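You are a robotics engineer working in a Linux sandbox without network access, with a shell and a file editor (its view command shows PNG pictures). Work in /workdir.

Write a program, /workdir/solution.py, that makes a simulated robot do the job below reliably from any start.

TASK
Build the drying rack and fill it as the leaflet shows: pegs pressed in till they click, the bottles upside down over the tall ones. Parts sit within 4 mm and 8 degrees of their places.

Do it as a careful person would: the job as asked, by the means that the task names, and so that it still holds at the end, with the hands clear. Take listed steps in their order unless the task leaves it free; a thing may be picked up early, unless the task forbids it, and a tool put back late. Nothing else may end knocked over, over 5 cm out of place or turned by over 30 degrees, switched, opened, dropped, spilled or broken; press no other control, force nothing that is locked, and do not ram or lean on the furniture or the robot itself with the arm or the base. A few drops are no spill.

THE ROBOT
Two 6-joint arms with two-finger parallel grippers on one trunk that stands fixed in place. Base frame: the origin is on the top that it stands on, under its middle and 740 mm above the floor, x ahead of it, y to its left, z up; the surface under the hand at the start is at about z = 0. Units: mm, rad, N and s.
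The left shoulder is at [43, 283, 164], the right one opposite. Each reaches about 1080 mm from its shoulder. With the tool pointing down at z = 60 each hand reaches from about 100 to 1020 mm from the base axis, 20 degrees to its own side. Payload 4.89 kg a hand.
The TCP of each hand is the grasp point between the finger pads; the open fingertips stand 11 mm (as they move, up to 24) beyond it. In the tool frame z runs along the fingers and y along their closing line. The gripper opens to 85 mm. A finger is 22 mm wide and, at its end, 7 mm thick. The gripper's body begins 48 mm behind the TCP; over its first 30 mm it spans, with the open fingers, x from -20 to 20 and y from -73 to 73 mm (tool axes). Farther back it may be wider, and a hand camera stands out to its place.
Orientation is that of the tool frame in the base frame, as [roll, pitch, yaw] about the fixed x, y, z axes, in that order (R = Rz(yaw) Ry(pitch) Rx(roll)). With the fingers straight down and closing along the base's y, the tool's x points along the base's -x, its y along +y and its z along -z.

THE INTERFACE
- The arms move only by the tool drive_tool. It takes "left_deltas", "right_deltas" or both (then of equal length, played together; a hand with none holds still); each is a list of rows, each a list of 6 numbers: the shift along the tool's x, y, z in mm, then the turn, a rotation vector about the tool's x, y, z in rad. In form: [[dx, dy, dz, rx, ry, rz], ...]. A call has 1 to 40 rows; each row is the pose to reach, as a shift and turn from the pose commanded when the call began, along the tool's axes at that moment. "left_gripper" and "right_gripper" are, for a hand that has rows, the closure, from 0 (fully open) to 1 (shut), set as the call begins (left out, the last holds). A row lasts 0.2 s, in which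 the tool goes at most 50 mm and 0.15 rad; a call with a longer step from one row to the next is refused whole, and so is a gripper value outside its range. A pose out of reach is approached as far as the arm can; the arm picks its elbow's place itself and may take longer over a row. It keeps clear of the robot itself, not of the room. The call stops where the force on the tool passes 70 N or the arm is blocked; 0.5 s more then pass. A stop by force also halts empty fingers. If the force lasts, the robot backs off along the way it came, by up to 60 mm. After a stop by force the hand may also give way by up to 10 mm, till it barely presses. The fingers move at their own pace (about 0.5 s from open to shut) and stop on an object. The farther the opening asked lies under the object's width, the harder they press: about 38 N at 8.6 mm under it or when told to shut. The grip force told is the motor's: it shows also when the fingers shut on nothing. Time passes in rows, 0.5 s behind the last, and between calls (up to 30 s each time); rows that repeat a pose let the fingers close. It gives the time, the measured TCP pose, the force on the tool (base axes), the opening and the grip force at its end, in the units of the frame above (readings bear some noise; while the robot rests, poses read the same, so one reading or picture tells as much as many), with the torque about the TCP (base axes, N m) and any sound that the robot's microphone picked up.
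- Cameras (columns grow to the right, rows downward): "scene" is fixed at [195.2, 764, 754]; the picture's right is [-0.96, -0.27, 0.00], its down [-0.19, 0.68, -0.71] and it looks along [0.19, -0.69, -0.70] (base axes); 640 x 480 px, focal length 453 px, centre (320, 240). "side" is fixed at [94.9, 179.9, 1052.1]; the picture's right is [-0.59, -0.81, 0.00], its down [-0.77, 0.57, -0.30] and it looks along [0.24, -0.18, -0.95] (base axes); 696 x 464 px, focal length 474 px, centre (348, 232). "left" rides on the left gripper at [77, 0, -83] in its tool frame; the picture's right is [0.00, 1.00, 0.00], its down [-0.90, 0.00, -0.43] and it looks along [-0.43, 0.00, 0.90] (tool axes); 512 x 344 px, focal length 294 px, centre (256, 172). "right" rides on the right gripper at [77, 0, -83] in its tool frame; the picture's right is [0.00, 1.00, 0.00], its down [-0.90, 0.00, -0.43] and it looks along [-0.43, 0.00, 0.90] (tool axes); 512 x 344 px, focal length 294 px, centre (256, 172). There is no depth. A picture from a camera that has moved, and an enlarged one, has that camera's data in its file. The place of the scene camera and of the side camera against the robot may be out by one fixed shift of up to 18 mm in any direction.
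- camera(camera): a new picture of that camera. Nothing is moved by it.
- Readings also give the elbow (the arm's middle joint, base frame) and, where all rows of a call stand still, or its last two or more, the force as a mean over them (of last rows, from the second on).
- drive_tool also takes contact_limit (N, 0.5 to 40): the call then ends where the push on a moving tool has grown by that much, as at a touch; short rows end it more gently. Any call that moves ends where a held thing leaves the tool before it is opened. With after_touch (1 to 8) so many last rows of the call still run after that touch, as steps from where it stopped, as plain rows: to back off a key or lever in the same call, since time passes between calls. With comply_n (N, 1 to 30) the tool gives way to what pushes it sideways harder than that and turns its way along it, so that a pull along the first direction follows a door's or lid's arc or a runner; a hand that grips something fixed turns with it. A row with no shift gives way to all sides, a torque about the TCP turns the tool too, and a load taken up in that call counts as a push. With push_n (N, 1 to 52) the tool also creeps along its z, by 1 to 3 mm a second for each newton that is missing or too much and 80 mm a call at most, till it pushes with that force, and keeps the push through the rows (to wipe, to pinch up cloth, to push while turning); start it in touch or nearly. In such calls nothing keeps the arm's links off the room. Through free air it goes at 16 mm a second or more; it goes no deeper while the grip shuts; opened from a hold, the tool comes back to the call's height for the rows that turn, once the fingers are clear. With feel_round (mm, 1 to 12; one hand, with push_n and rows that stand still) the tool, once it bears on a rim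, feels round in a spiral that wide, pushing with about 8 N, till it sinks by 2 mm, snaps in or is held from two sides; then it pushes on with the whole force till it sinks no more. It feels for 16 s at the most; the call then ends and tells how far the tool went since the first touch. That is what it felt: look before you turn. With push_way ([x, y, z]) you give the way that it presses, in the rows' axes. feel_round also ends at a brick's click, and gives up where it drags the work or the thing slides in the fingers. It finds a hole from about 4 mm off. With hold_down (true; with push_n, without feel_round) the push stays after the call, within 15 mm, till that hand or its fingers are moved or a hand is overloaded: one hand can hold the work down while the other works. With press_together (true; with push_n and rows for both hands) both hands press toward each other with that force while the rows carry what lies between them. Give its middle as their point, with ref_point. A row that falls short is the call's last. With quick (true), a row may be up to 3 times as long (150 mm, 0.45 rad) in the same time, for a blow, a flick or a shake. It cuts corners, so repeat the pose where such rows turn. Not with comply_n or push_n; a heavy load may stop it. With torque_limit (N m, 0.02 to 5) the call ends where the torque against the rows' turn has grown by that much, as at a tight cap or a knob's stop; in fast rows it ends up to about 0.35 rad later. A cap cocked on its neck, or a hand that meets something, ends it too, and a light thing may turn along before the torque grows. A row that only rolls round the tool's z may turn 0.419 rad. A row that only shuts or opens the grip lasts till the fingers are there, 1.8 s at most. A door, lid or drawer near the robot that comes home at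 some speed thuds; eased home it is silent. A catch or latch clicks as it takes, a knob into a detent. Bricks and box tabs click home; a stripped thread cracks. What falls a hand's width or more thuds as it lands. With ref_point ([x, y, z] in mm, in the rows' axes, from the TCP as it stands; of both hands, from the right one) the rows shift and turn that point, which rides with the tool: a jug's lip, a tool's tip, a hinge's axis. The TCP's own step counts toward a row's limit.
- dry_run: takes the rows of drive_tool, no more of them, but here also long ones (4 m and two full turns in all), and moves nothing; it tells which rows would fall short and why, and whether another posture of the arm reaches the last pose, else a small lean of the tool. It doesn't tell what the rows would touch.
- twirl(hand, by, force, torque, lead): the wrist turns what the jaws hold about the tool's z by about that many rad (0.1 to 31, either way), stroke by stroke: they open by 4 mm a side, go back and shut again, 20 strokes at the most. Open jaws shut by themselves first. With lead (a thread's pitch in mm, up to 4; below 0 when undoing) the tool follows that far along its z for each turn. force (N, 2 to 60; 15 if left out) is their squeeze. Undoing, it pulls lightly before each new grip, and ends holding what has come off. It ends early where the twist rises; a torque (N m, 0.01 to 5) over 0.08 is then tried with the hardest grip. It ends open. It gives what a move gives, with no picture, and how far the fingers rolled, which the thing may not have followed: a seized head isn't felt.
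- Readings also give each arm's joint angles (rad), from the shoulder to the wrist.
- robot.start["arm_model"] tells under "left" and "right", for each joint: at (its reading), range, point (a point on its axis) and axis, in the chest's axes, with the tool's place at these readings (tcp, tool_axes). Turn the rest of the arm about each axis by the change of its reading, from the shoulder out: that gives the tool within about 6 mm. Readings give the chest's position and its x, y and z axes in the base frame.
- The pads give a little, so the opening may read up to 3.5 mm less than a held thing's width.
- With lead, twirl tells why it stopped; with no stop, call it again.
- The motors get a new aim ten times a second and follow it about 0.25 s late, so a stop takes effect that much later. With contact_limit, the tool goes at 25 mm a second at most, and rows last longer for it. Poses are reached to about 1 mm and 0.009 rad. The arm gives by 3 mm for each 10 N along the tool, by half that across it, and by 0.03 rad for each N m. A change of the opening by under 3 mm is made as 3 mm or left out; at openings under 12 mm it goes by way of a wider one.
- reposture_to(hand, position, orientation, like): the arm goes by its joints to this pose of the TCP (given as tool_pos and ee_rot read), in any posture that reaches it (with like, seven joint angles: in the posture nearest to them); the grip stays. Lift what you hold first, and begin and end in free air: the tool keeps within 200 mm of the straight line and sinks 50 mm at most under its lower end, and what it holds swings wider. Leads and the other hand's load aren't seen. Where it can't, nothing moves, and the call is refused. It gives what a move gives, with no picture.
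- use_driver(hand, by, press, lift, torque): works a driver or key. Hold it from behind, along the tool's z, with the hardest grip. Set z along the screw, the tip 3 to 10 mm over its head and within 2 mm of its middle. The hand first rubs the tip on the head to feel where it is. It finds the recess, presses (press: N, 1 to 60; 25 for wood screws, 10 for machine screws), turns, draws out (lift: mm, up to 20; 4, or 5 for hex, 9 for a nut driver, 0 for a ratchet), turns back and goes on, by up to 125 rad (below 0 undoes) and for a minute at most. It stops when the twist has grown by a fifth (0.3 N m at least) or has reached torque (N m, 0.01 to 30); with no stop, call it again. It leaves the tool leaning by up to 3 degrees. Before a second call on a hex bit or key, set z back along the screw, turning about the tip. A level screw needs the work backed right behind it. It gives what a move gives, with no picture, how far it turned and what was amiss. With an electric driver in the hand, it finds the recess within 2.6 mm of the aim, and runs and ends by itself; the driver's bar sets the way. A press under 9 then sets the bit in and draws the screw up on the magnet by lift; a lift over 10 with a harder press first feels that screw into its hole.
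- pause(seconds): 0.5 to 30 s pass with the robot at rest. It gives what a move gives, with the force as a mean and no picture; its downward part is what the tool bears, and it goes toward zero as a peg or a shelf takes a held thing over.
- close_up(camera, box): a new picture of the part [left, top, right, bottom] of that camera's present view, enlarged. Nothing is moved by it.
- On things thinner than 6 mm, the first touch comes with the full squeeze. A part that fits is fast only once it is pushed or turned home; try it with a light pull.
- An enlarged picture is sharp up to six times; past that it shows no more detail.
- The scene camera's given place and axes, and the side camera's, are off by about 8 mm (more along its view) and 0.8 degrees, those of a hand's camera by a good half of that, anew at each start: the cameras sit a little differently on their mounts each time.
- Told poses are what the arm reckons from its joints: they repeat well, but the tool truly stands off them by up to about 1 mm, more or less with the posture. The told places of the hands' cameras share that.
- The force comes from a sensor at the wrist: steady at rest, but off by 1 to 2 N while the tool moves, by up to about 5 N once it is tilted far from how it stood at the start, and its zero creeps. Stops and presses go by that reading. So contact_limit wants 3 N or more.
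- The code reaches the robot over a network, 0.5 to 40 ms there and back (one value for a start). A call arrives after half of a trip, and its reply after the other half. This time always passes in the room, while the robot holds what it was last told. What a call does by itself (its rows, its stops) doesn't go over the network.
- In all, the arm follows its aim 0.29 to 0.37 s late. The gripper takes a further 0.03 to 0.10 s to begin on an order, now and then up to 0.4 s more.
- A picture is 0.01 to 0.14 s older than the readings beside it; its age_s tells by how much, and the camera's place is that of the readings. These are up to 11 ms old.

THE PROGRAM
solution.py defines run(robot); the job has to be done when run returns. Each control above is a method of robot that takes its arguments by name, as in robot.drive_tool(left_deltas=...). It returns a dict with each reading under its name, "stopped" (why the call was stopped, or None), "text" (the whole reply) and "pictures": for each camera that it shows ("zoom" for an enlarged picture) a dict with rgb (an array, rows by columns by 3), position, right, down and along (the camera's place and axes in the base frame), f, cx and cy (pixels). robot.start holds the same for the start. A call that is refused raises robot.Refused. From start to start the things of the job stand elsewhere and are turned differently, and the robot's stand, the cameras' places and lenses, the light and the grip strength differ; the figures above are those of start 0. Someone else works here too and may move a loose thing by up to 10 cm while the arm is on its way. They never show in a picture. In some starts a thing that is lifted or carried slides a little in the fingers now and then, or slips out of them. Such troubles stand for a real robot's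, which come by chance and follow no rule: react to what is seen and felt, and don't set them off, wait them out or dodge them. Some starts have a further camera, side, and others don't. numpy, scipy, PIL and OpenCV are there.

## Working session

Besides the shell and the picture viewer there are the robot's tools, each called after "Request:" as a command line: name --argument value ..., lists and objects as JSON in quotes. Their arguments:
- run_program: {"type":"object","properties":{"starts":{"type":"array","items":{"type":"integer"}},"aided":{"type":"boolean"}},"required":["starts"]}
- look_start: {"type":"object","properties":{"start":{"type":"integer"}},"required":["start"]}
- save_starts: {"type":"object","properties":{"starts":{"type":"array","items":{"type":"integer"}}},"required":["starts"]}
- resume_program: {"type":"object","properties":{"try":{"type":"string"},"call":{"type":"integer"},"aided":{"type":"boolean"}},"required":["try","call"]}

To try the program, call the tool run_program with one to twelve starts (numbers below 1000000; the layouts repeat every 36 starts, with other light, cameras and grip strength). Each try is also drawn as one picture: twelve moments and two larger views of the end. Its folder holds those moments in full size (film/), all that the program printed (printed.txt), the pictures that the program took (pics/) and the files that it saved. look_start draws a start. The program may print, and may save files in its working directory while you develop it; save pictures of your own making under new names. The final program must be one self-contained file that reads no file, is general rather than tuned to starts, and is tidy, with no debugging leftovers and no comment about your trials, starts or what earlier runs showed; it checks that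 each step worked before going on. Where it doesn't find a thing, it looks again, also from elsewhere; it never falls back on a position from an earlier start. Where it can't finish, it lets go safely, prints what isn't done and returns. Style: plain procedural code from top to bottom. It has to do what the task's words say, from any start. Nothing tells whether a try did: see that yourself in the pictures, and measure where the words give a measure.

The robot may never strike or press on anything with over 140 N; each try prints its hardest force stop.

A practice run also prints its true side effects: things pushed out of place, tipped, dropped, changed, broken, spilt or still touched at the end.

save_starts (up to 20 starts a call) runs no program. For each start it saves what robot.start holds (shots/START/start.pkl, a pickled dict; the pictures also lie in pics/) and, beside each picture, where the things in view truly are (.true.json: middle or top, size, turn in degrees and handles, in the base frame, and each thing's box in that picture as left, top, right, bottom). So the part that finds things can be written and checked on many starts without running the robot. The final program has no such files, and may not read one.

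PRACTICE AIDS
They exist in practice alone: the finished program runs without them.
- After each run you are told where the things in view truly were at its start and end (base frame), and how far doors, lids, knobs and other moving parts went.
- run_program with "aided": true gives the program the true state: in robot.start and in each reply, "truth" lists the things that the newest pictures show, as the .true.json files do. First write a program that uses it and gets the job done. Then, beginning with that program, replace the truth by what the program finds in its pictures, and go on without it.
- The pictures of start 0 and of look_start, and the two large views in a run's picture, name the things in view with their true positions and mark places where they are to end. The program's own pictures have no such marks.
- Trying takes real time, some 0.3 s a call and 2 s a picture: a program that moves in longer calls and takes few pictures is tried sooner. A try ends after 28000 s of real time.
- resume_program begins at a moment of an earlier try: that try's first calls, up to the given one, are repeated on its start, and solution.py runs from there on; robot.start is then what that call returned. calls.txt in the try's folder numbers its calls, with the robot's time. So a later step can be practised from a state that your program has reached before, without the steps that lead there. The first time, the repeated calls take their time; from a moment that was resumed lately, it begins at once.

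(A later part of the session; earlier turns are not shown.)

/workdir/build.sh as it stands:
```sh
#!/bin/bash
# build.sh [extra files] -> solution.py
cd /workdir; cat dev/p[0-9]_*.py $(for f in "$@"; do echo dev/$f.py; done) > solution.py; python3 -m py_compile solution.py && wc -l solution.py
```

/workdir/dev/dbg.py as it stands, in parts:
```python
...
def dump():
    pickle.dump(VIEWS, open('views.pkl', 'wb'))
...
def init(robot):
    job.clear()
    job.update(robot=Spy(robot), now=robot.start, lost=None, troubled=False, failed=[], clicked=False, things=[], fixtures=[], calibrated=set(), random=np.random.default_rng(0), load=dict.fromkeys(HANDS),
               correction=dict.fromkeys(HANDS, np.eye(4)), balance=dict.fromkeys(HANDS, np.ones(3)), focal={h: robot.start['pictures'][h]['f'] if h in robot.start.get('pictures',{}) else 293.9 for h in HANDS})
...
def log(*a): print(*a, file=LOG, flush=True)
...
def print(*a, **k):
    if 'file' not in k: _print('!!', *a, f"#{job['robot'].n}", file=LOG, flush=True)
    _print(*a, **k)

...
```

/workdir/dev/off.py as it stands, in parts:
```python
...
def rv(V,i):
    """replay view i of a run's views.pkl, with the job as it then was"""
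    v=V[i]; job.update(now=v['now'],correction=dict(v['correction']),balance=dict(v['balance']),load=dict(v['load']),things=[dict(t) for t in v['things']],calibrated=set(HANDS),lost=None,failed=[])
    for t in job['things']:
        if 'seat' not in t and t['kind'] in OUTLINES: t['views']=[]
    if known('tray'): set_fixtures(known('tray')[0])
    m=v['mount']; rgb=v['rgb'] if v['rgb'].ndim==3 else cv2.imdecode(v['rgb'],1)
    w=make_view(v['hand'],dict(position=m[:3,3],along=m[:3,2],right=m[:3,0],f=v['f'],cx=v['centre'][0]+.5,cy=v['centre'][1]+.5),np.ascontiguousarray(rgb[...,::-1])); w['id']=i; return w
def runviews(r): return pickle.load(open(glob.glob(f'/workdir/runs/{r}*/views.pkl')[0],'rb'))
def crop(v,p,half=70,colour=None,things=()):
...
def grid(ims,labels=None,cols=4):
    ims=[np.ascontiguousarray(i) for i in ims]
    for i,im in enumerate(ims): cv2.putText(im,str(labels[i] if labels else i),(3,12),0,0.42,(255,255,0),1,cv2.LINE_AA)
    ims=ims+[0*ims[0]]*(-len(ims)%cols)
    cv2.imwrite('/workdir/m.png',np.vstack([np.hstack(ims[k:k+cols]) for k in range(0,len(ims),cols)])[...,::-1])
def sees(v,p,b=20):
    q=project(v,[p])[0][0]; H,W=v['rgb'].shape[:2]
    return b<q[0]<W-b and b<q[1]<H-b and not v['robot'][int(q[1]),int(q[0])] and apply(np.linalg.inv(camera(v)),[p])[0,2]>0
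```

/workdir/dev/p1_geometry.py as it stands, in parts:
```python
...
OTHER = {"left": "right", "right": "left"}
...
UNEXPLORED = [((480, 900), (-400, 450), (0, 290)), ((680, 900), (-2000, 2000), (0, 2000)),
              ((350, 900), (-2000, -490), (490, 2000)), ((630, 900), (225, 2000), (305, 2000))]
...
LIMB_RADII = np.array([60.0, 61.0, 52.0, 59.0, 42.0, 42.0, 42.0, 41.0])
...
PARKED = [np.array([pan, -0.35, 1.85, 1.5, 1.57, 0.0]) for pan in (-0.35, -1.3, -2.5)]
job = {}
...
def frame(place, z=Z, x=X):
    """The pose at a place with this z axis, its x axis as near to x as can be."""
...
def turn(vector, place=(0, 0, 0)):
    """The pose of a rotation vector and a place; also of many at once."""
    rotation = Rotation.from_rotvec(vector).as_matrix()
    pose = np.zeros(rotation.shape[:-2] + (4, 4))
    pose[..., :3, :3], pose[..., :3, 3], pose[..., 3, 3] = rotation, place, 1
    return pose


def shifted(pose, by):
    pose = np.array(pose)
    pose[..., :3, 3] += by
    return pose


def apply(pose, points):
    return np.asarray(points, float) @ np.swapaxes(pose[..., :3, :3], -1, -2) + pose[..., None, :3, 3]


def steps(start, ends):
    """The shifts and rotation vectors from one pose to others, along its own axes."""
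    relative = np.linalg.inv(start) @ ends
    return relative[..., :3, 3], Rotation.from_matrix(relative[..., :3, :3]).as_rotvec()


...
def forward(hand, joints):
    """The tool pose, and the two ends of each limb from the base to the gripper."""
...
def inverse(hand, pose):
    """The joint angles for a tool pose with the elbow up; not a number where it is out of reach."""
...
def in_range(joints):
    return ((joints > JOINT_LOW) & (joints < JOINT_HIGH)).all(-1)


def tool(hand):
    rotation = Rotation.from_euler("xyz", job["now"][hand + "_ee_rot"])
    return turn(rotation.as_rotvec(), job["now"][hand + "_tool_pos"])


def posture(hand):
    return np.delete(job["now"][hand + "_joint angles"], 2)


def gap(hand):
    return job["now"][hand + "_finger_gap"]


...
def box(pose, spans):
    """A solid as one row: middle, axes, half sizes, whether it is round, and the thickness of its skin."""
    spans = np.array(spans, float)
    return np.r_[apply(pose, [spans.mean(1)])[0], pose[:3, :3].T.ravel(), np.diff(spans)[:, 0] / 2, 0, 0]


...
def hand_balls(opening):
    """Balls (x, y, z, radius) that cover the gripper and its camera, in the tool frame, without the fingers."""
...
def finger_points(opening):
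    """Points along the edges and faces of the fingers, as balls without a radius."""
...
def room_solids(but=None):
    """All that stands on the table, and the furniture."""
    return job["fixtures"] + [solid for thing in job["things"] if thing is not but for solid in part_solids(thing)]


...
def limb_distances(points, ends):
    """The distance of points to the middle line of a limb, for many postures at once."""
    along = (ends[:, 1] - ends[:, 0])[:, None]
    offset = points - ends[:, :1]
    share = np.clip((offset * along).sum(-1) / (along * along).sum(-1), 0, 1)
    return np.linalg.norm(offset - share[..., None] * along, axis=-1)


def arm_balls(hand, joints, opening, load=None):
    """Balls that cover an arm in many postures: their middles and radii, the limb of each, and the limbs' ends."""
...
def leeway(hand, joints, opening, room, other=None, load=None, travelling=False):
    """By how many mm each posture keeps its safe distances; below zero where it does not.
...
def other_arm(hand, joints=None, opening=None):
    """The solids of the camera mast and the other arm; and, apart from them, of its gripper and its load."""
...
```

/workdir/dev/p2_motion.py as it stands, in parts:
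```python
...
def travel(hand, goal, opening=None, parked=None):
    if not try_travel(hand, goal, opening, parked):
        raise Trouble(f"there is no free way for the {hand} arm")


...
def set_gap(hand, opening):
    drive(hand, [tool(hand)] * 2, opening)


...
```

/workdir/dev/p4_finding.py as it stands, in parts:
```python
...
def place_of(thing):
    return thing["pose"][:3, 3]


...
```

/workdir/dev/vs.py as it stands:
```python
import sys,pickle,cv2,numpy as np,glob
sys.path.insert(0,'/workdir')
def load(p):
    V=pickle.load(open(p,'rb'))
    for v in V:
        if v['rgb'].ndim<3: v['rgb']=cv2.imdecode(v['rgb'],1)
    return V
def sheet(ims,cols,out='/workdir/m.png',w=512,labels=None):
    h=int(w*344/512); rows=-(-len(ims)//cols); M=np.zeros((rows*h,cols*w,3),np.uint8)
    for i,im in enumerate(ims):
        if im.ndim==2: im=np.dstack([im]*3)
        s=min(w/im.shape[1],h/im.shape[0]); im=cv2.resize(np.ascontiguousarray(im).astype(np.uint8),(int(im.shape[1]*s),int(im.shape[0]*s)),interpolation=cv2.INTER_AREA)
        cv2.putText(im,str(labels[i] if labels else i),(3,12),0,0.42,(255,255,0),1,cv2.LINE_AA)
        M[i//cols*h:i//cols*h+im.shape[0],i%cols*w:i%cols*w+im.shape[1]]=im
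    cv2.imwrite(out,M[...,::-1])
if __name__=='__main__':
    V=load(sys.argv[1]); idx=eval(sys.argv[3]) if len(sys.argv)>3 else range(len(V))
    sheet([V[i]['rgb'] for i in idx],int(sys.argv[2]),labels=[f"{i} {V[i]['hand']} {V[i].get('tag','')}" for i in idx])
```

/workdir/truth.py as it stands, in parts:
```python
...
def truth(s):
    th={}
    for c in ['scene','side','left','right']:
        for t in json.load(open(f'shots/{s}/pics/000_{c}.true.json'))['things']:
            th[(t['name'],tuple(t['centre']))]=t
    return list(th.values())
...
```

```bash
cd /workdir && cat > /tmp/a.py <<'E'
exec(open('/workdir/dev/off.py').read())
V=runviews('024_start6'); ims=[];lab=[]
for i in (47,48,49,50,51,52):
    v=rv(V,i); p=np.array([260.5,200.4,12.4])
    if sees(v,p): ims.append(crop(v,p,90,'yellow')[:,:160]); lab.append(i)
ims=[cv2.resize(i,None,fx=2,fy=2) for i in ims]
grid(ims,lab,3)
print([ (t['kind'],place_of(t)) for t in V[52]['things'] if 'yellow' in t['kind']])
print([ (t['kind'],place_of(t)) for t in V[50]['things'] if 'yellow' in t['kind'] or t['kind']=='tray'])
E
python3 /tmp/a.py
```

```text
[('yellow peg', array([237.22, 320.76,   9.04])), ('yellow peg', array([229.27, 367.74,   8.17])), ('yellow peg', array([198.28, 401.02,   6.33])), ('yellow peg', array([359.32, 178.83,  13.8 ]))]
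[('tray', array([320.75,  29.93,   0.01])), ('yellow peg', array([260.43, 200.38,  12.27])), ('yellow peg', array([236.38, 320.01,  13.25])), ('yellow peg', array([228.13, 367.23,  12.02])), ('yellow peg', array([197.07, 399.58,  11.55]))]
```

View /workdir/m.png

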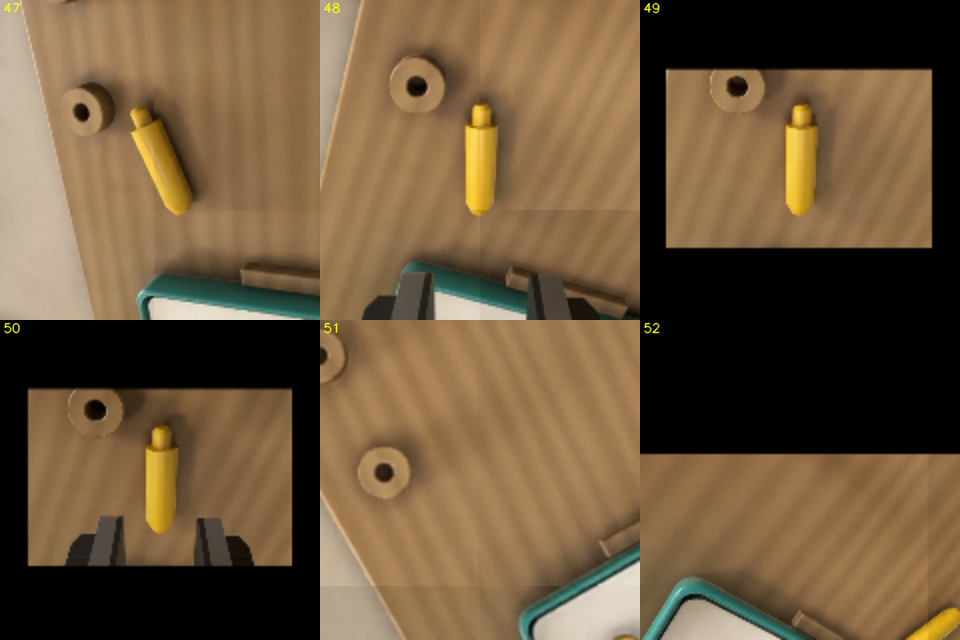

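```bash
cd /workdir && grep -n "#442\|#485" runs/024_start9/log.txt | cut -c1-700; ls runs/024_start9 | head -30; sed -n '442,443p;485,486p' runs/024_start9/calls.txt | cut -c1-400; grep -rn "meet the robot" runs/*/log.txt | cut -c1-260 | head -30
```

```text
209:   #442 left {'contact_limit': 5.0} pos [176.4 380.7  46.6] F [-1.4  0.3 -0.6] gap 55.9 grip 0.0 | left hand out of reach, approached as far as the arm can: row 9 (row 9: the arm would meet the robot's body; short by 6.0 mm and 0.0 rad)
228:   #485 right {'contact_limit': 5.0} pos [174.5 381.1  55.6] F [ 1.2  0.2 -0.2] gap 56.4 grip 0.0 | right hand out of reach, approached as far as the arm can: row 7 (row 7: the arm would meet the robot's body; short by 5.0 mm and 0.0 rad)
calls.txt
cp_0.pkl
cp_1.pkl
cp_2.pkl
cp_3.pkl
cp_4.pkl
cp_5.pkl
cp_6.pkl
cp_surveyed.pkl
film
film.png
log.txt
pics
printed.txt
solution.py
views.pkl
442 590.9 s drive_tool
443 592.0 s drive_tool
485 661.0 s drive_tool
486 662.1 s drive_tool
runs/020_start13/log.txt:163:   #360 left {'contact_limit': 5.0} pos [170.2 366.   51.9] F [ 0.3 -0.8  1.1] gap 21.6 grip 0.1 | left hand out of reach, approached as far as the arm can: row 8 (row 8: the arm would meet the robot's body; short by 5.0 mm and 0.0
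runs/020_start13/log.txt:166:   #362 left {'contact_limit': 15} pos [170.3 366.   60.5] F [ 0.1 -0.2  0.8] gap 21.6 grip 0.1 | left hand out of reach, approached as far as the arm can: row 3 (row 3: the arm would meet the robot's body; short by 4.0 mm and 0.0 
runs/020_start13/log.txt:177:   #383 right {'contact_limit': 5.0} pos [166.1 368.8  82.1] F [-0.1  0.2 -1.8] gap 21.2 grip 0.0 | right hand out of reach, approached as far as the arm can: row 15 (row 15: the arm would meet the robot's body; short by 4.0 mm and
runs/020_start13/log.txt:180:   #385 right {} pos [166.3 368.8  82.1] F [-0.3  0.1 -1.6] gap 21.2 grip 0.1 | right hand out of reach, approached as far as the arm can: row 1 (row 1: the arm would meet the robot's body; short by 6.0 mm and 0.017 rad)
runs/020_start13/log.txt:181:   #386 right {} pos [166.3 368.8  82.1] F [ 0.2  0.1 -2.1] gap 21.2 grip 0.0 | right hand out of reach, approached as far as the arm can: row 1 (row 1: the arm would meet the robot's body; short by 6.0 mm and 0.017 rad)
runs/020_start13/log.txt:182:   #387 right {} pos [166.3 368.8  82.1] F [ 0.1 -0.1 -1.6] gap 21.2 grip 0.1 | right hand out of reach, approached as far as the arm can: row 1 (row 1: the arm would meet the robot's body; short by 6.0 mm and 0.017 rad)
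runs/020_start13/log.txt:183:   #388 right {} pos [166.3 368.8  82.1] F [-0.1 -0.1 -1.8] gap 21.2 grip 0.1 | right hand out of reach, approached as far as the arm can: row 1 (row 1: the arm would meet the robot's body; short by 6.0 mm and 0.017 rad)
runs/020_start13/log.txt:184:   #389 right {'contact_limit': 5.0} pos [166.3 368.8  82.1] F [ 0.1  0.  -1.7] gap 21.2 grip 0.2 | right hand out of reach, approached as far as the arm can: row 1 (row 1: the arm would meet the robot's body; short by 4.0 mm and 0
runs/020_start13/log.txt:198:   #416 left {'contact_limit': 5.0} pos [170.8 365.2  54.6] F [ 0.1 -1.2  1.2] gap 21.6 grip 0.1 | left hand out of reach, approached as far as the arm can: row 7 (row 7: the arm would meet the robot's body; short by 5.0 mm and 0.0
runs/020_start13/log.txt:212:   #440 right {'contact_limit': 5.0} pos [169.8 366.1  49.7] F [-0.5  0.8 -3.6] gap 20.8 grip 0.1 | right hand out of reach, approached as far as the arm can: row 8 (row 8: the arm would meet the robot's body; short by 4.0 mm and 0
runs/020_start13/log.txt:229:   #474 left {'contact_limit': 5.0} pos [168.5 366.8  73.9] F [ 0.4 -0.7  1.1] gap 20.8 grip 0.0 | left hand out of reach, approached as far as the arm can: row 2 (row 2: the arm would meet the robot's body; short by 5.0 mm and 0.0
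runs/020_start13/log.txt:243:   #501 right {'contact_limit': 5.0} pos [170.  365.7  50.8] F [-0.2  0.6 -3.5] gap 21.2 grip 0.0 | right hand out of reach, approached as far as the arm can: row 8 (row 8: the arm would meet the robot's body; short by 5.0 mm and 0
runs/020_start13/log.txt:258:   #532 right {'contact_limit': 5.0} pos [168.7 366.7  53.1] F [-0.3  0.6 -2.7] gap 21.2 grip 0.0 | right hand out of reach, approached as far as the arm can: row 8 (row 8: the arm would meet the robot's body; short by 6.0 mm and 0
runs/020_start13/log.txt:272:   #560 right {'contact_limit': 5.0} pos [168.2 367.1  58.1] F [-0.4  0.5 -2.1] gap 21.2 grip 0.2 | right hand out of reach, approached as far as the arm can: row 7 (row 7: the arm would meet the robot's body; short by 7.0 mm and 0
runs/020_start13/log.txt:323:   #655 left {'contact_limit': 5.0} pos [168.6 366.5  73.7] F [ 0.4 -1.   1.2] gap 21.2 grip 0.1 | left hand out of reach, approached as far as the arm can: row 2 (row 2: the arm would meet the robot's body; short by 4.0 mm and 0.0
runs/020_start13/log.txt:337:   #680 left {'contact_limit': 5.0} pos [170.3 365.8  51.6] F [ 0.3 -0.9  1.3] gap 21.6 grip 0.1 | left hand out of reach, approached as far as the arm can: row 8 (row 8: the arm would meet the robot's body; short by 5.0 mm and 0.0
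runs/020_start13/log.txt:353:   #717 right {'contact_limit': 5.0} pos [168.5 366.8  74.1] F [-0.7  0.  -2.9] gap 20.8 grip 0.1 | right hand out of reach, approached as far as the arm can: row 2 (row 2: the arm would meet the robot's body; short by 4.0 mm and 0
runs/020_start28/log.txt:308:   #639 left {'contact_limit': 15} pos [275.9 173.8 199.5] F [ 0.6 -2.4  1.1] gap 85.2 grip 0.1 | left hand out of reach, approached as far as the arm can: row 21 (row 21: the arm would meet the robot's body; short by 5.0 mm and 0.
runs/020_start28/log.txt:331:   #675 left {'contact_limit': 15} pos [276.4 187.7 240.8] F [ 0.5 -1.9  1.4] gap 85.2 grip 0.0 | left hand out of reach, approached as far as the arm can: row 14 (row 14: the arm would meet the robot's body; short by 6.0 mm and 0.
runs/020_start3/log.txt:220:   #531 right {'contact_limit': 5.0} pos [161.8 346.6  65.2] F [0.3 0.4 0.9] gap 20.8 grip 0.0 | right hand out of reach, approached as far as the arm can: row 5 (row 5: the arm would meet the robot's body; short by 5.0 mm and 0.0 r
runs/020_start3/log.txt:266:   #677 right {'contact_limit': 5.0} pos [162.2 347.4  66.6] F [0.7 0.2 0.6] gap 21.1 grip 0.1 | right hand out of reach, approached as far as the arm can: row 5 (row 5: the arm would meet the robot's body; short by 6.0 mm and 0.0 r
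runs/020_start3/log.txt:313:   #821 right {'contact_limit': 5.0} pos [164.6 347.   56.8] F [0.6 0.9 0.6] gap 21.1 grip 0.1 | right hand out of reach, approached as far as the arm can: row 7 (row 7: the arm would meet the robot's body; short by 5.0 mm and 0.0 r
runs/020_start3/log.txt:359:   #965 right {'contact_limit': 5.0} pos [164.3 347.5  57. ] F [0.5 1.  0.9] gap 20.4 grip 0.2 | right hand out of reach, approached as far as the arm can: row 7 (row 7: the arm would meet the robot's body; short by 6.0 mm and 0.0 r
runs/021_start4/log.txt:574:   #645 right {'contact_limit': 5.0} pos [184.4 448.9  92.6] F [ 0.1 -0.7 -0.2] gap 47.2 grip 0.1 | right hand out of reach, approached as far as the arm can: row 14 (row 14: the arm would meet the robot's body; short by 5.0 mm and 
runs/021_start4/log.txt:577:   #647 right {} pos [184.4 448.9  92.8] F [ 0.1 -0.8 -0.1] gap 47.2 grip 0.0 | right hand out of reach, approached as far as the arm can: row 1 (row 1: the arm would meet the robot's body; short by 17.0 mm and 0.0 rad) / head pan, 
runs/021_start4/log.txt:589:   #660 right {'contact_limit': 5.0} pos [185.4 448.9  92.2] F [-0.1 -0.9 -0.9] gap 47.2 grip 0.1 | right hand out of reach, approached as far as the arm can: row 14 (row 14: the arm would meet the robot's body; short by 5.0 mm and 
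runs/021_start4/log.txt:592:   #662 right {} pos [185.4 448.9  92.4] F [ 0.  -1.1 -0.8] gap 47.2 grip 0.0 | right hand out of reach, approached as far as the arm can: row 1 (row 1: the arm would meet the robot's body; short by 16.0 mm and 0.0 rad) / head pan, 
runs/021_start4/log.txt:604:   #675 right {'contact_limit': 5.0} pos [185.6 449.   91.6] F [ 0.7 -1.2 -0.3] gap 47.2 grip 0.2 | right hand out of reach, approached as far as the arm can: row 14 (row 14: the arm would meet the robot's body; short by 4.0 mm and 
runs/021_start4/log.txt:607:   #677 right {} pos [185.6 449.   91.7] F [ 0.7 -1.4 -0.2] gap 47.2 grip 0.0 | right hand out of reach, approached as far as the arm can: row 1 (row 1: the arm would meet the robot's body; short by 15.0 mm and 0.0 rad) / head pan, 
runs/021_start4/log.txt:619:   #690 right {'contact_limit': 5.0} pos [185.7 449.8  92.7] F [ 0.   0.  -0.2] gap 47.2 grip 0.0 | right hand out of reach, approached as far as the arm can: row 14 (row 14: the arm would meet the robot's body; short by 6.0 mm and 
```

```bash
cd /workdir && cat > /tmp/a.py <<'E'
exec(open('/workdir/dev/off.py').read())
V=runviews('024_start9')
for i,h,p in ((73,'left',[176.4,380.7,46.6]),(80,'right',[174.5,381.1,55.6])):
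    v=rv(V,i); T=tool(h); print(h,T[:3,3],'z',T[:3,2],'y',T[:3,1],'x',T[:3,0], posture('left'))
    T[:3,3]=p
    P=apply(T,finger_points(56.0)[:,:3]); r=np.hypot(P[:,0]-60,P[:,1]-420); k=r.argmin(); print(' finger',r.min(),P[k],finger_points(56.0)[k])
    B=hand_balls(56.0); P=apply(T,B[:,:3]); r=np.hypot(P[:,0]-60,P[:,1]-420)-B[:,3]; k=r.argmin(); print(' balls',r.min(),P[k],B[k])
    J=inverse(h,T); print(' J',J,leeway(h,J,56.0,room_solids(),other_arm(h)))
    pts,rad,limb,limbs=arm_balls(h,J,56.0)
    for own in range(5):
        far=limb>=min(own+3,8); d=limb_distances(pts[:,far],limbs[:,own])[0]-rad[far]-LIMB_RADII[own]; print('   own',own,d.min().round(1),limb[far][d.argmin()],pts[0,far][d.argmin()])
    ol=forward(OTHER[h],posture(OTHER[h]))[1][None]
    for own in range(5):
        d=limb_distances(pts,ol[:,own])[0]-rad-LIMB_RADII[own]; print('   other',own,d.min().round(1),limb[d.argmin()],pts[0][d.argmin()])
E
python3 /tmp/a.py
```

```text
left [197.7 375.6  70. ] z [-0.69  0.15 -0.71] y [0.21 0.98 0.  ] x [-0.69  0.14  0.71] [-0.18 -0.16  2.51  1.6   1.84 -0.28]
 finger 101.25315538274957 [160.98 412.63  40.59] [11.  28.  19.7  0. ]
 balls 113.64494292231336 [188.8  377.47 172.46] [ 80.   0. -98.  22.]
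 J [-0.21 -0.16  2.59  1.7   1.87 -0.3 ] [[ 11.43   2.45  47.    47.   100.  ]]
   own 0 41.3 9 [160.98 412.63  40.59]
   own 1 34.2 8 [188.8  377.47 172.46]
   own 2 62.1 8 [188.8  377.47 172.46]
   own 3 273.2 6 [258.48 325.89 297.09]
   own 4 74.8 7 [326.67 348.06 200.18]
   other 0 573.1 1 [ 91.76 273.4  164.  ]
   other 1 492.8 1 [ 91.76 273.4  164.  ]
   other 2 451.4 3 [ 26.91 259.35 583.79]
   other 3 437.6 3 [ 26.91 259.35 583.79]
   other 4 372.5 2 [ 48.69 276.35 426.37]
right [186.  377.2  76.8] z [-0.48  0.14 -0.87] y [-0.23 -0.97 -0.03] x [ 0.85 -0.18 -0.5 ] [-2.5  -0.35  1.85  1.5   1.57  0.  ]
 finger 102.34953510119006 [162.12 413.11  44.86] [-11.  -28.   19.7   0. ]
 balls 110.6843517168567 [183.05 375.99 156.24] [-42.   0. -92.  20.]
 J [ 1.11  0.89  1.09  1.88  1.06 -1.84] [[ 20.06   3.55  20.35  47.   100.  ]]
   own 0 301.5 3 [ 188.88 -114.76  430.91]
   own 1 322.0 4 [ 200.53 -120.53  430.91]
   own 2 280.9 6 [238.49 242.23 277.21]
   own 3 273.9 6 [238.49 242.23 277.21]
   own 4 72.6 7 [299.23 344.92 280.84]
   other 0 42.3 9 [162.12 413.11  44.86]
   other 1 44.2 8 [183.05 375.99 156.24]
   other 2 71.6 8 [220.82 429.25 128.65]
   other 3 195.6 7 [299.23 344.92 280.84]
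   other 4 220.6 6 [255.86 277.3  273.22]
```

```bash
cd /workdir && ls shots | sort -n | tr '\n' ' '; cat truth.py; cat > /tmp/a.py <<'E'
import sys,os; sys.path.insert(0,'/workdir')
import numpy as np
from truth import truth
for s in sorted(int(x) for x in os.listdir('/workdir/shots')):
    T=truth(s); Y=[t for t in T if 'yellow' in t['name']]
    rs=sorted((round(float(np.hypot(t['centre'][0]-60,t['centre'][1]-420))),t['name'][-8:],[round(c) for c in t['centre']]) for t in Y)
    print(s,len(Y),rs[0],[r[0] for r in rs[1:]])
E
python3 /tmp/a.py
```

```text
0 1 2 3 4 5 6 7 8 9 10 11 12 13 14 15 16 17 18 19 20 21 22 23 24 25 26 27 28 29 30 31 32 33 34 35 import json,pickle
def truth(s):
    th={}
    for c in ['scene','side','left','right']:
        for t in json.load(open(f'shots/{s}/pics/000_{c}.true.json'))['things']:
            th[(t['name'],tuple(t['centre']))]=t
    return list(th.values())
if __name__=='__main__':
    names=['white peg deck','small blue bottle','black collar','orange seal','teal brush holder','pink neck brush','tall green peg','short yellow peg']
    for n in names:
        print(n)
        for s in range(36):
            print(' ',s,' | '.join('%4d %4d %3d y%4d t%3d'%(*t['centre'],t['yaw'],t['tilt']) for t in truth(s) if t['name']==n), set(tuple(t['size']) for t in truth(s) if t['name']==n) if s<3 else '')
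0 3 (118, 'llow peg', [177, 404, 6]) [129, 176]
1 3 (144, 'llow peg', [165, 321, 6]) [184, 230]
2 3 (121, 'llow peg', [177, 388, 8]) [165, 173]
3 3 (129, 'llow peg', [167, 348, 6]) [180, 203]
4 3 (154, 'llow peg', [212, 398, 12]) [212, 259]
5 3 (124, 'llow peg', [172, 366, 6]) [215, 283]
6 3 (138, 'llow peg', [196, 399, 12]) [176, 202]
7 3 (114, 'llow peg', [116, 321, 6]) [193, 235]
8 3 (163, 'llow peg', [197, 331, 12]) [206, 286]
9 3 (114, 'llow peg', [167, 382, 6]) [155, 220]
10 3 (189, 'llow peg', [168, 265, 6]) [270, 344]
11 3 (195, 'llow peg', [166, 256, 6]) [215, 283]
12 3 (108, 'llow peg', [163, 388, 6]) [151, 208]
13 3 (112, 'llow peg', [161, 371, 6]) [193, 221]
14 3 (221, 'llow peg', [256, 317, 12]) [230, 273]
15 3 (200, 'llow peg', [167, 251, 6]) [252, 284]
16 3 (156, 'llow peg', [167, 306, 6]) [221, 264]
17 3 (133, 'llow peg', [178, 358, 8]) [161, 177]
18 3 (121, 'llow peg', [164, 358, 6]) [177, 276]
19 3 (200, 'llow peg', [254, 371, 12]) [236, 254]
20 3 (147, 'llow peg', [162, 314, 6]) [196, 279]
21 4 (146, 'llow peg', [206, 410, 6]) [163, 220, 229]
22 3 (130, 'llow peg', [167, 347, 6]) [169, 302]
23 3 (178, 'llow peg', [172, 558, 6]) [217, 254]
24 3 (171, 'llow peg', [177, 295, 8]) [226, 262]
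25 3 (147, 'llow peg', [185, 343, 6]) [178, 257]
26 3 (164, 'llow peg', [213, 360, 12]) [185, 242]
27 3 (132, 'llow peg', [147, 321, 12]) [154, 172]
28 3 (149, 'llow peg', [200, 369, 12]) [218, 237]
29 3 (139, 'llow peg', [129, 299, 6]) [179, 192]
30 3 (167, 'llow peg', [208, 343, 12]) [171, 258]
31 3 (156, 'llow peg', [163, 303, 6]) [200, 215]
32 3 (194, 'llow peg', [206, 292, 12]) [219, 237]
33 3 (117, 'llow peg', [169, 463, 6]) [128, 146]
34 3 (184, 'llow peg', [243, 397, 12]) [192, 244]
35 3 (195, 'llow peg', [213, 299, 12]) [205, 222]
```

```bash
cd /workdir && cat > dev/e11.py <<'E'
import re
def dry(hand, poses):
    out = job['robot'].dry_run(**{hand + '_deltas': np.hstack(steps(tool(hand), np.array(poses))).tolist()})
    return out['text']
def run(robot):
    init(robot)
    job['fixtures'] = [box(np.eye(4), spans) for spans in UNEXPLORED]
    travel('left', PARKED[2])
    def pose_at(r, z, bearing, lean, spin):
        out = np.array([np.cos(np.radians(bearing)), np.sin(np.radians(bearing)), 0])
        ax = -np.sin(np.radians(lean)) * out - np.cos(np.radians(lean)) * Z
        return frame(np.array([60, 420, z]) + r * out, ax, out) @ turn(np.radians(spin) * Z)
    start = pose_at(220, 160, -25, 25, 0)
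    travel('right', inverse('right', start), 56)
    log(dry('right', [pose_at(200, 30, -25, 25, 0), pose_at(90, 30, -25, 25, 0), pose_at(200, 60, -25, 25, 0), pose_at(90, 60, -25, 25, 0)]))
    log(dry('right', [pose_at(200, 30, -25, 25, 0), pose_at(190, 30, -25, 25, 0)]))
    out = job['robot'].dry_run(right_deltas=[[0, 0, 5, 0, 0, 0]]); log(out.keys())
    R = []
    for g in (56, 21, 0):
        set_gap('right', g)
        for bearing in (-50, -20, 10):
            for lean, spin in ((45, 0), (25, 0), (15, 0), (25, 180), (30, 90), (30, 45)):
                for z in (12, 20, 28, 40, 60, 90):
                    a, b = pose_at(190, z, bearing, lean, spin), pose_at(80, z, bearing, lean, spin)
                    if not in_range(inverse('right', np.array([a, b]))).all() or (g != 56 and bearing != -20): continue
                    try: t = dry('right', [shifted(a, 100 * Z), a, b])
                    except robot.Refused as e: t = str(e)
                    R.append((g, gap('right'), bearing, lean, spin, z, a, b, t)); log(g, bearing, lean, spin, z, t[:400].replace('\n', ' / '))
    pickle.dump(R, open('probe.pkl', 'wb'))
E
./build.sh dbg e11
```

```text
2028 solution.py
```

Request:
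run_program --starts '[12]' --aided true

```text
start 12: the program ran to its end; ended at 20 s after 152 calls; force stops 0; side effects: none; picture: runs/025_start12/film.png
truly, at the start (base frame, mm): white peg deck middle [410.0, 350.0, 24.0], turned -90.0 degrees; small blue bottle middle [470.0, 101.0, 62.0], turned 175.0 degrees; small blue bottle middle [437.0, -174.0, 62.0], turned -135.0 degrees; small blue bottle middle [468.0, -301.0, 62.0], turned 173.0 degrees; black collar middle [298.0, 346.0, 15.0], turned -96.0 degrees; orange seal middle [315.0, -100.0, 17.0], turned -90.0 degrees; black collar middle [275.0, 276.0, 15.0], turned 100.0 degrees; orange seal middle [315.0, -175.0, 17.0], turned -90.0 degrees; teal brush holder middle [255.0, -275.0, 37.0], turned -104.0 degrees; pink neck brush middle [382.0, -255.0, 70.0], turned -90.0 degrees; tall green peg middle [230.0, -90.0, 51.0], turned -90.0 degrees; tall green peg middle [230.0, -145.0, 51.0], turned -90.0 degrees; tall green peg middle [230.0, -200.0, 51.0], turned -90.0 degrees; short yellow peg middle [163.0, 388.0, 6.0], turned -3.0 degrees; short yellow peg middle [263.0, 464.0, 12.0], turned -51.0 degrees; short yellow peg middle [195.0, 353.0, 12.0], turned 130.0 degrees
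truly, at the end (base frame, mm): white peg deck middle [410.0, 350.0, 24.0], turned -90.0 degrees; small blue bottle middle [470.0, 101.0, 62.0], turned 175.0 degrees; small blue bottle middle [437.0, -174.0, 62.0], turned -135.0 degrees; small blue bottle middle [468.0, -301.0, 62.0], turned 173.0 degrees; black collar middle [298.0, 346.0, 15.0], turned -96.0 degrees; orange seal middle [315.0, -100.0, 17.0], turned -90.0 degrees; black collar middle [275.0, 276.0, 15.0], turned 100.0 degrees; orange seal middle [315.0, -175.0, 17.0], turned -90.0 degrees; teal brush holder middle [255.0, -275.0, 37.0], turned -104.0 degrees; pink neck brush middle [382.0, -255.0, 70.0], turned -90.0 degrees; tall green peg middle [230.0, -90.0, 51.0], turned -90.0 degrees; tall green peg middle [230.0, -145.0, 51.0], turned -90.0 degrees; tall green peg middle [230.0, -200.0, 51.0], turned -90.0 degrees; short yellow peg middle [163.0, 388.0, 6.0], turned -3.0 degrees; short yellow peg middle [263.0, 464.0, 12.0], turned -51.0 degrees; short yellow peg middle [195.0, 353.0, 12.0], turned 130.0 degrees
```

```bash
cd /workdir && head -30 runs/025_start12/log.txt | cut -c1-520
```

```text
right hand would fall short: row 2, 4 (row 2: the arm would meet the robot's body; short by 17.0 mm and 0.0 rad; no clear posture reaches the last pose from here)
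every row is in reach
dict_keys(['stopped', 'text', 'every row is in reach', 'truth', 'pictures'])
56 -50 45 0 12 right hand would fall short: row 3 (row 3: the arm would meet the robot's body; short by 9.0 mm and 0.0 rad; no clear posture reaches the last pose from here; it does with the tool turned by [0.401, 0.332, 0.0] rad about the base axes)
56 -50 45 0 20 right hand would fall short: row 3 (row 3: the arm would meet the robot's body; short by 18.0 mm and 0.0 rad; no clear posture reaches the last pose from here)
56 -50 45 0 28 right hand would fall short: row 3 (row 3: the arm would meet the robot's body; short by 26.0 mm and 0.0 rad; no clear posture reaches the last pose from here)
56 -50 45 0 40 right hand would fall short: row 3 (row 3: the arm would meet the robot's body; short by 37.0 mm and 0.0 rad; no clear posture reaches the last pose from here)
56 -50 45 0 60 right hand would fall short: row 3 (row 3: the arm would meet the robot's body; short by 37.0 mm and 0.0 rad; no clear posture reaches the last pose from here)
56 -50 45 0 90 right hand would fall short: row 3 (row 3: the arm would meet the robot's body; short by 29.0 mm and 0.0 rad; no clear posture reaches the last pose from here)
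56 -50 25 0 12 right hand would fall short: row 3 (row 3: the arm would meet the robot's body; short by 18.0 mm and 0.0 rad; no clear posture reaches the last pose from here)
56 -50 25 0 20 right hand would fall short: row 3 (row 3: the arm would meet the robot's body; short by 21.0 mm and 0.0 rad; no clear posture reaches the last pose from here)
56 -50 25 0 28 right hand would fall short: row 3 (row 3: the arm would meet the robot's body; short by 26.0 mm and 0.0 rad; no clear posture reaches the last pose from here)
56 -50 25 0 40 right hand would fall short: row 3 (row 3: the arm would meet the robot's body; short by 31.0 mm and 0.0 rad; no clear posture reaches the last pose from here)
56 -50 25 0 60 right hand would fall short: row 3 (row 3: the arm would meet the robot's body; short by 35.0 mm and 0.0 rad; no clear posture reaches the last pose from here)
56 -50 25 0 90 right hand would fall short: row 3 (row 3: the arm would meet the robot's body; short by 32.0 mm and 0.0 rad; no clear posture reaches the last pose from here)
56 -50 15 0 12 right hand would fall short: row 3 (row 3: the arm would meet the robot's body; short by 26.0 mm and 0.0 rad; no clear posture reaches the last pose from here)
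56 -50 15 0 20 right hand would fall short: row 3 (row 3: the arm would meet the robot's body; short by 26.0 mm and 0.0 rad; no clear posture reaches the last pose from here)
56 -50 15 0 28 right hand would fall short: row 3 (row 3: the arm would meet the robot's body; short by 26.0 mm and 0.0 rad; no clear posture reaches the last pose from here)
56 -50 15 0 40 right hand would fall short: row 3 (row 3: the arm would meet the other arm; short by 29.0 mm and 0.0 rad; no clear posture reaches the last pose from here)
56 -50 15 0 60 right hand would fall short: row 3 (row 3: the arm would meet the other arm; short by 32.0 mm and 0.0 rad; no clear posture reaches the last pose from here)
56 -50 15 0 90 right hand would fall short: row 3 (row 3: the arm would meet the other arm; short by 32.0 mm and 0.0 rad; no clear posture reaches the last pose from here)
56 -50 25 180 12 right hand would fall short: row 1, 2, 3 (row 1: joint 6 at its end (1 is at the shoulder); short by 50.0 mm and 1.292 rad; no clear posture reaches the last pose from here)
56 -50 25 180 20 right hand would fall short: row 1, 2, 3 (row 1: joint 6 at its end (1 is at the shoulder); short by 48.0 mm and 1.292 rad; no clear posture reaches the last pose from here)
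56 -50 25 180 28 right hand would fall short: row 1, 2, 3 (row 1: joint 6 at its end (1 is at the shoulder); short by 47.0 mm and 1.292 rad; no clear posture reaches the last pose from here)
56 -50 25 180 40 right hand would fall short: row 1, 2, 3 (row 1: joint 6 at its end (1 is at the shoulder); short by 45.0 mm and 1.292 rad; no clear posture reaches the last pose from here)
56 -50 25 180 60 right hand would fall short: row 1, 2, 3 (row 1: joint 6 at its end (1 is at the shoulder); short by 44.0 mm and 1.292 rad; no clear posture reaches the last pose from here)
56 -50 25 180 90 right hand would fall short: row 1, 2, 3 (row 1: joint 6 at its end (1 is at the shoulder); short by 46.0 mm and 1.292 rad; no clear posture reaches the last pose from here)
56 -50 30 90 12 right hand would fall short: row 3 (row 3: the arm would meet the robot's body; short by 61.0 mm and 0.0 rad; no clear posture reaches the last pose from here)
56 -50 30 90 20 right hand would fall short: row 3 (row 3: the arm would meet the robot's body; short by 63.0 mm and 0.0 rad; no clear posture reaches the last pose from here)
56 -50 30 90 28 right hand would fall short: row 3 (row 3: the arm would meet the robot's body; short by 66.0 mm and 0.0 rad; no clear posture reaches the last pose from here)
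```

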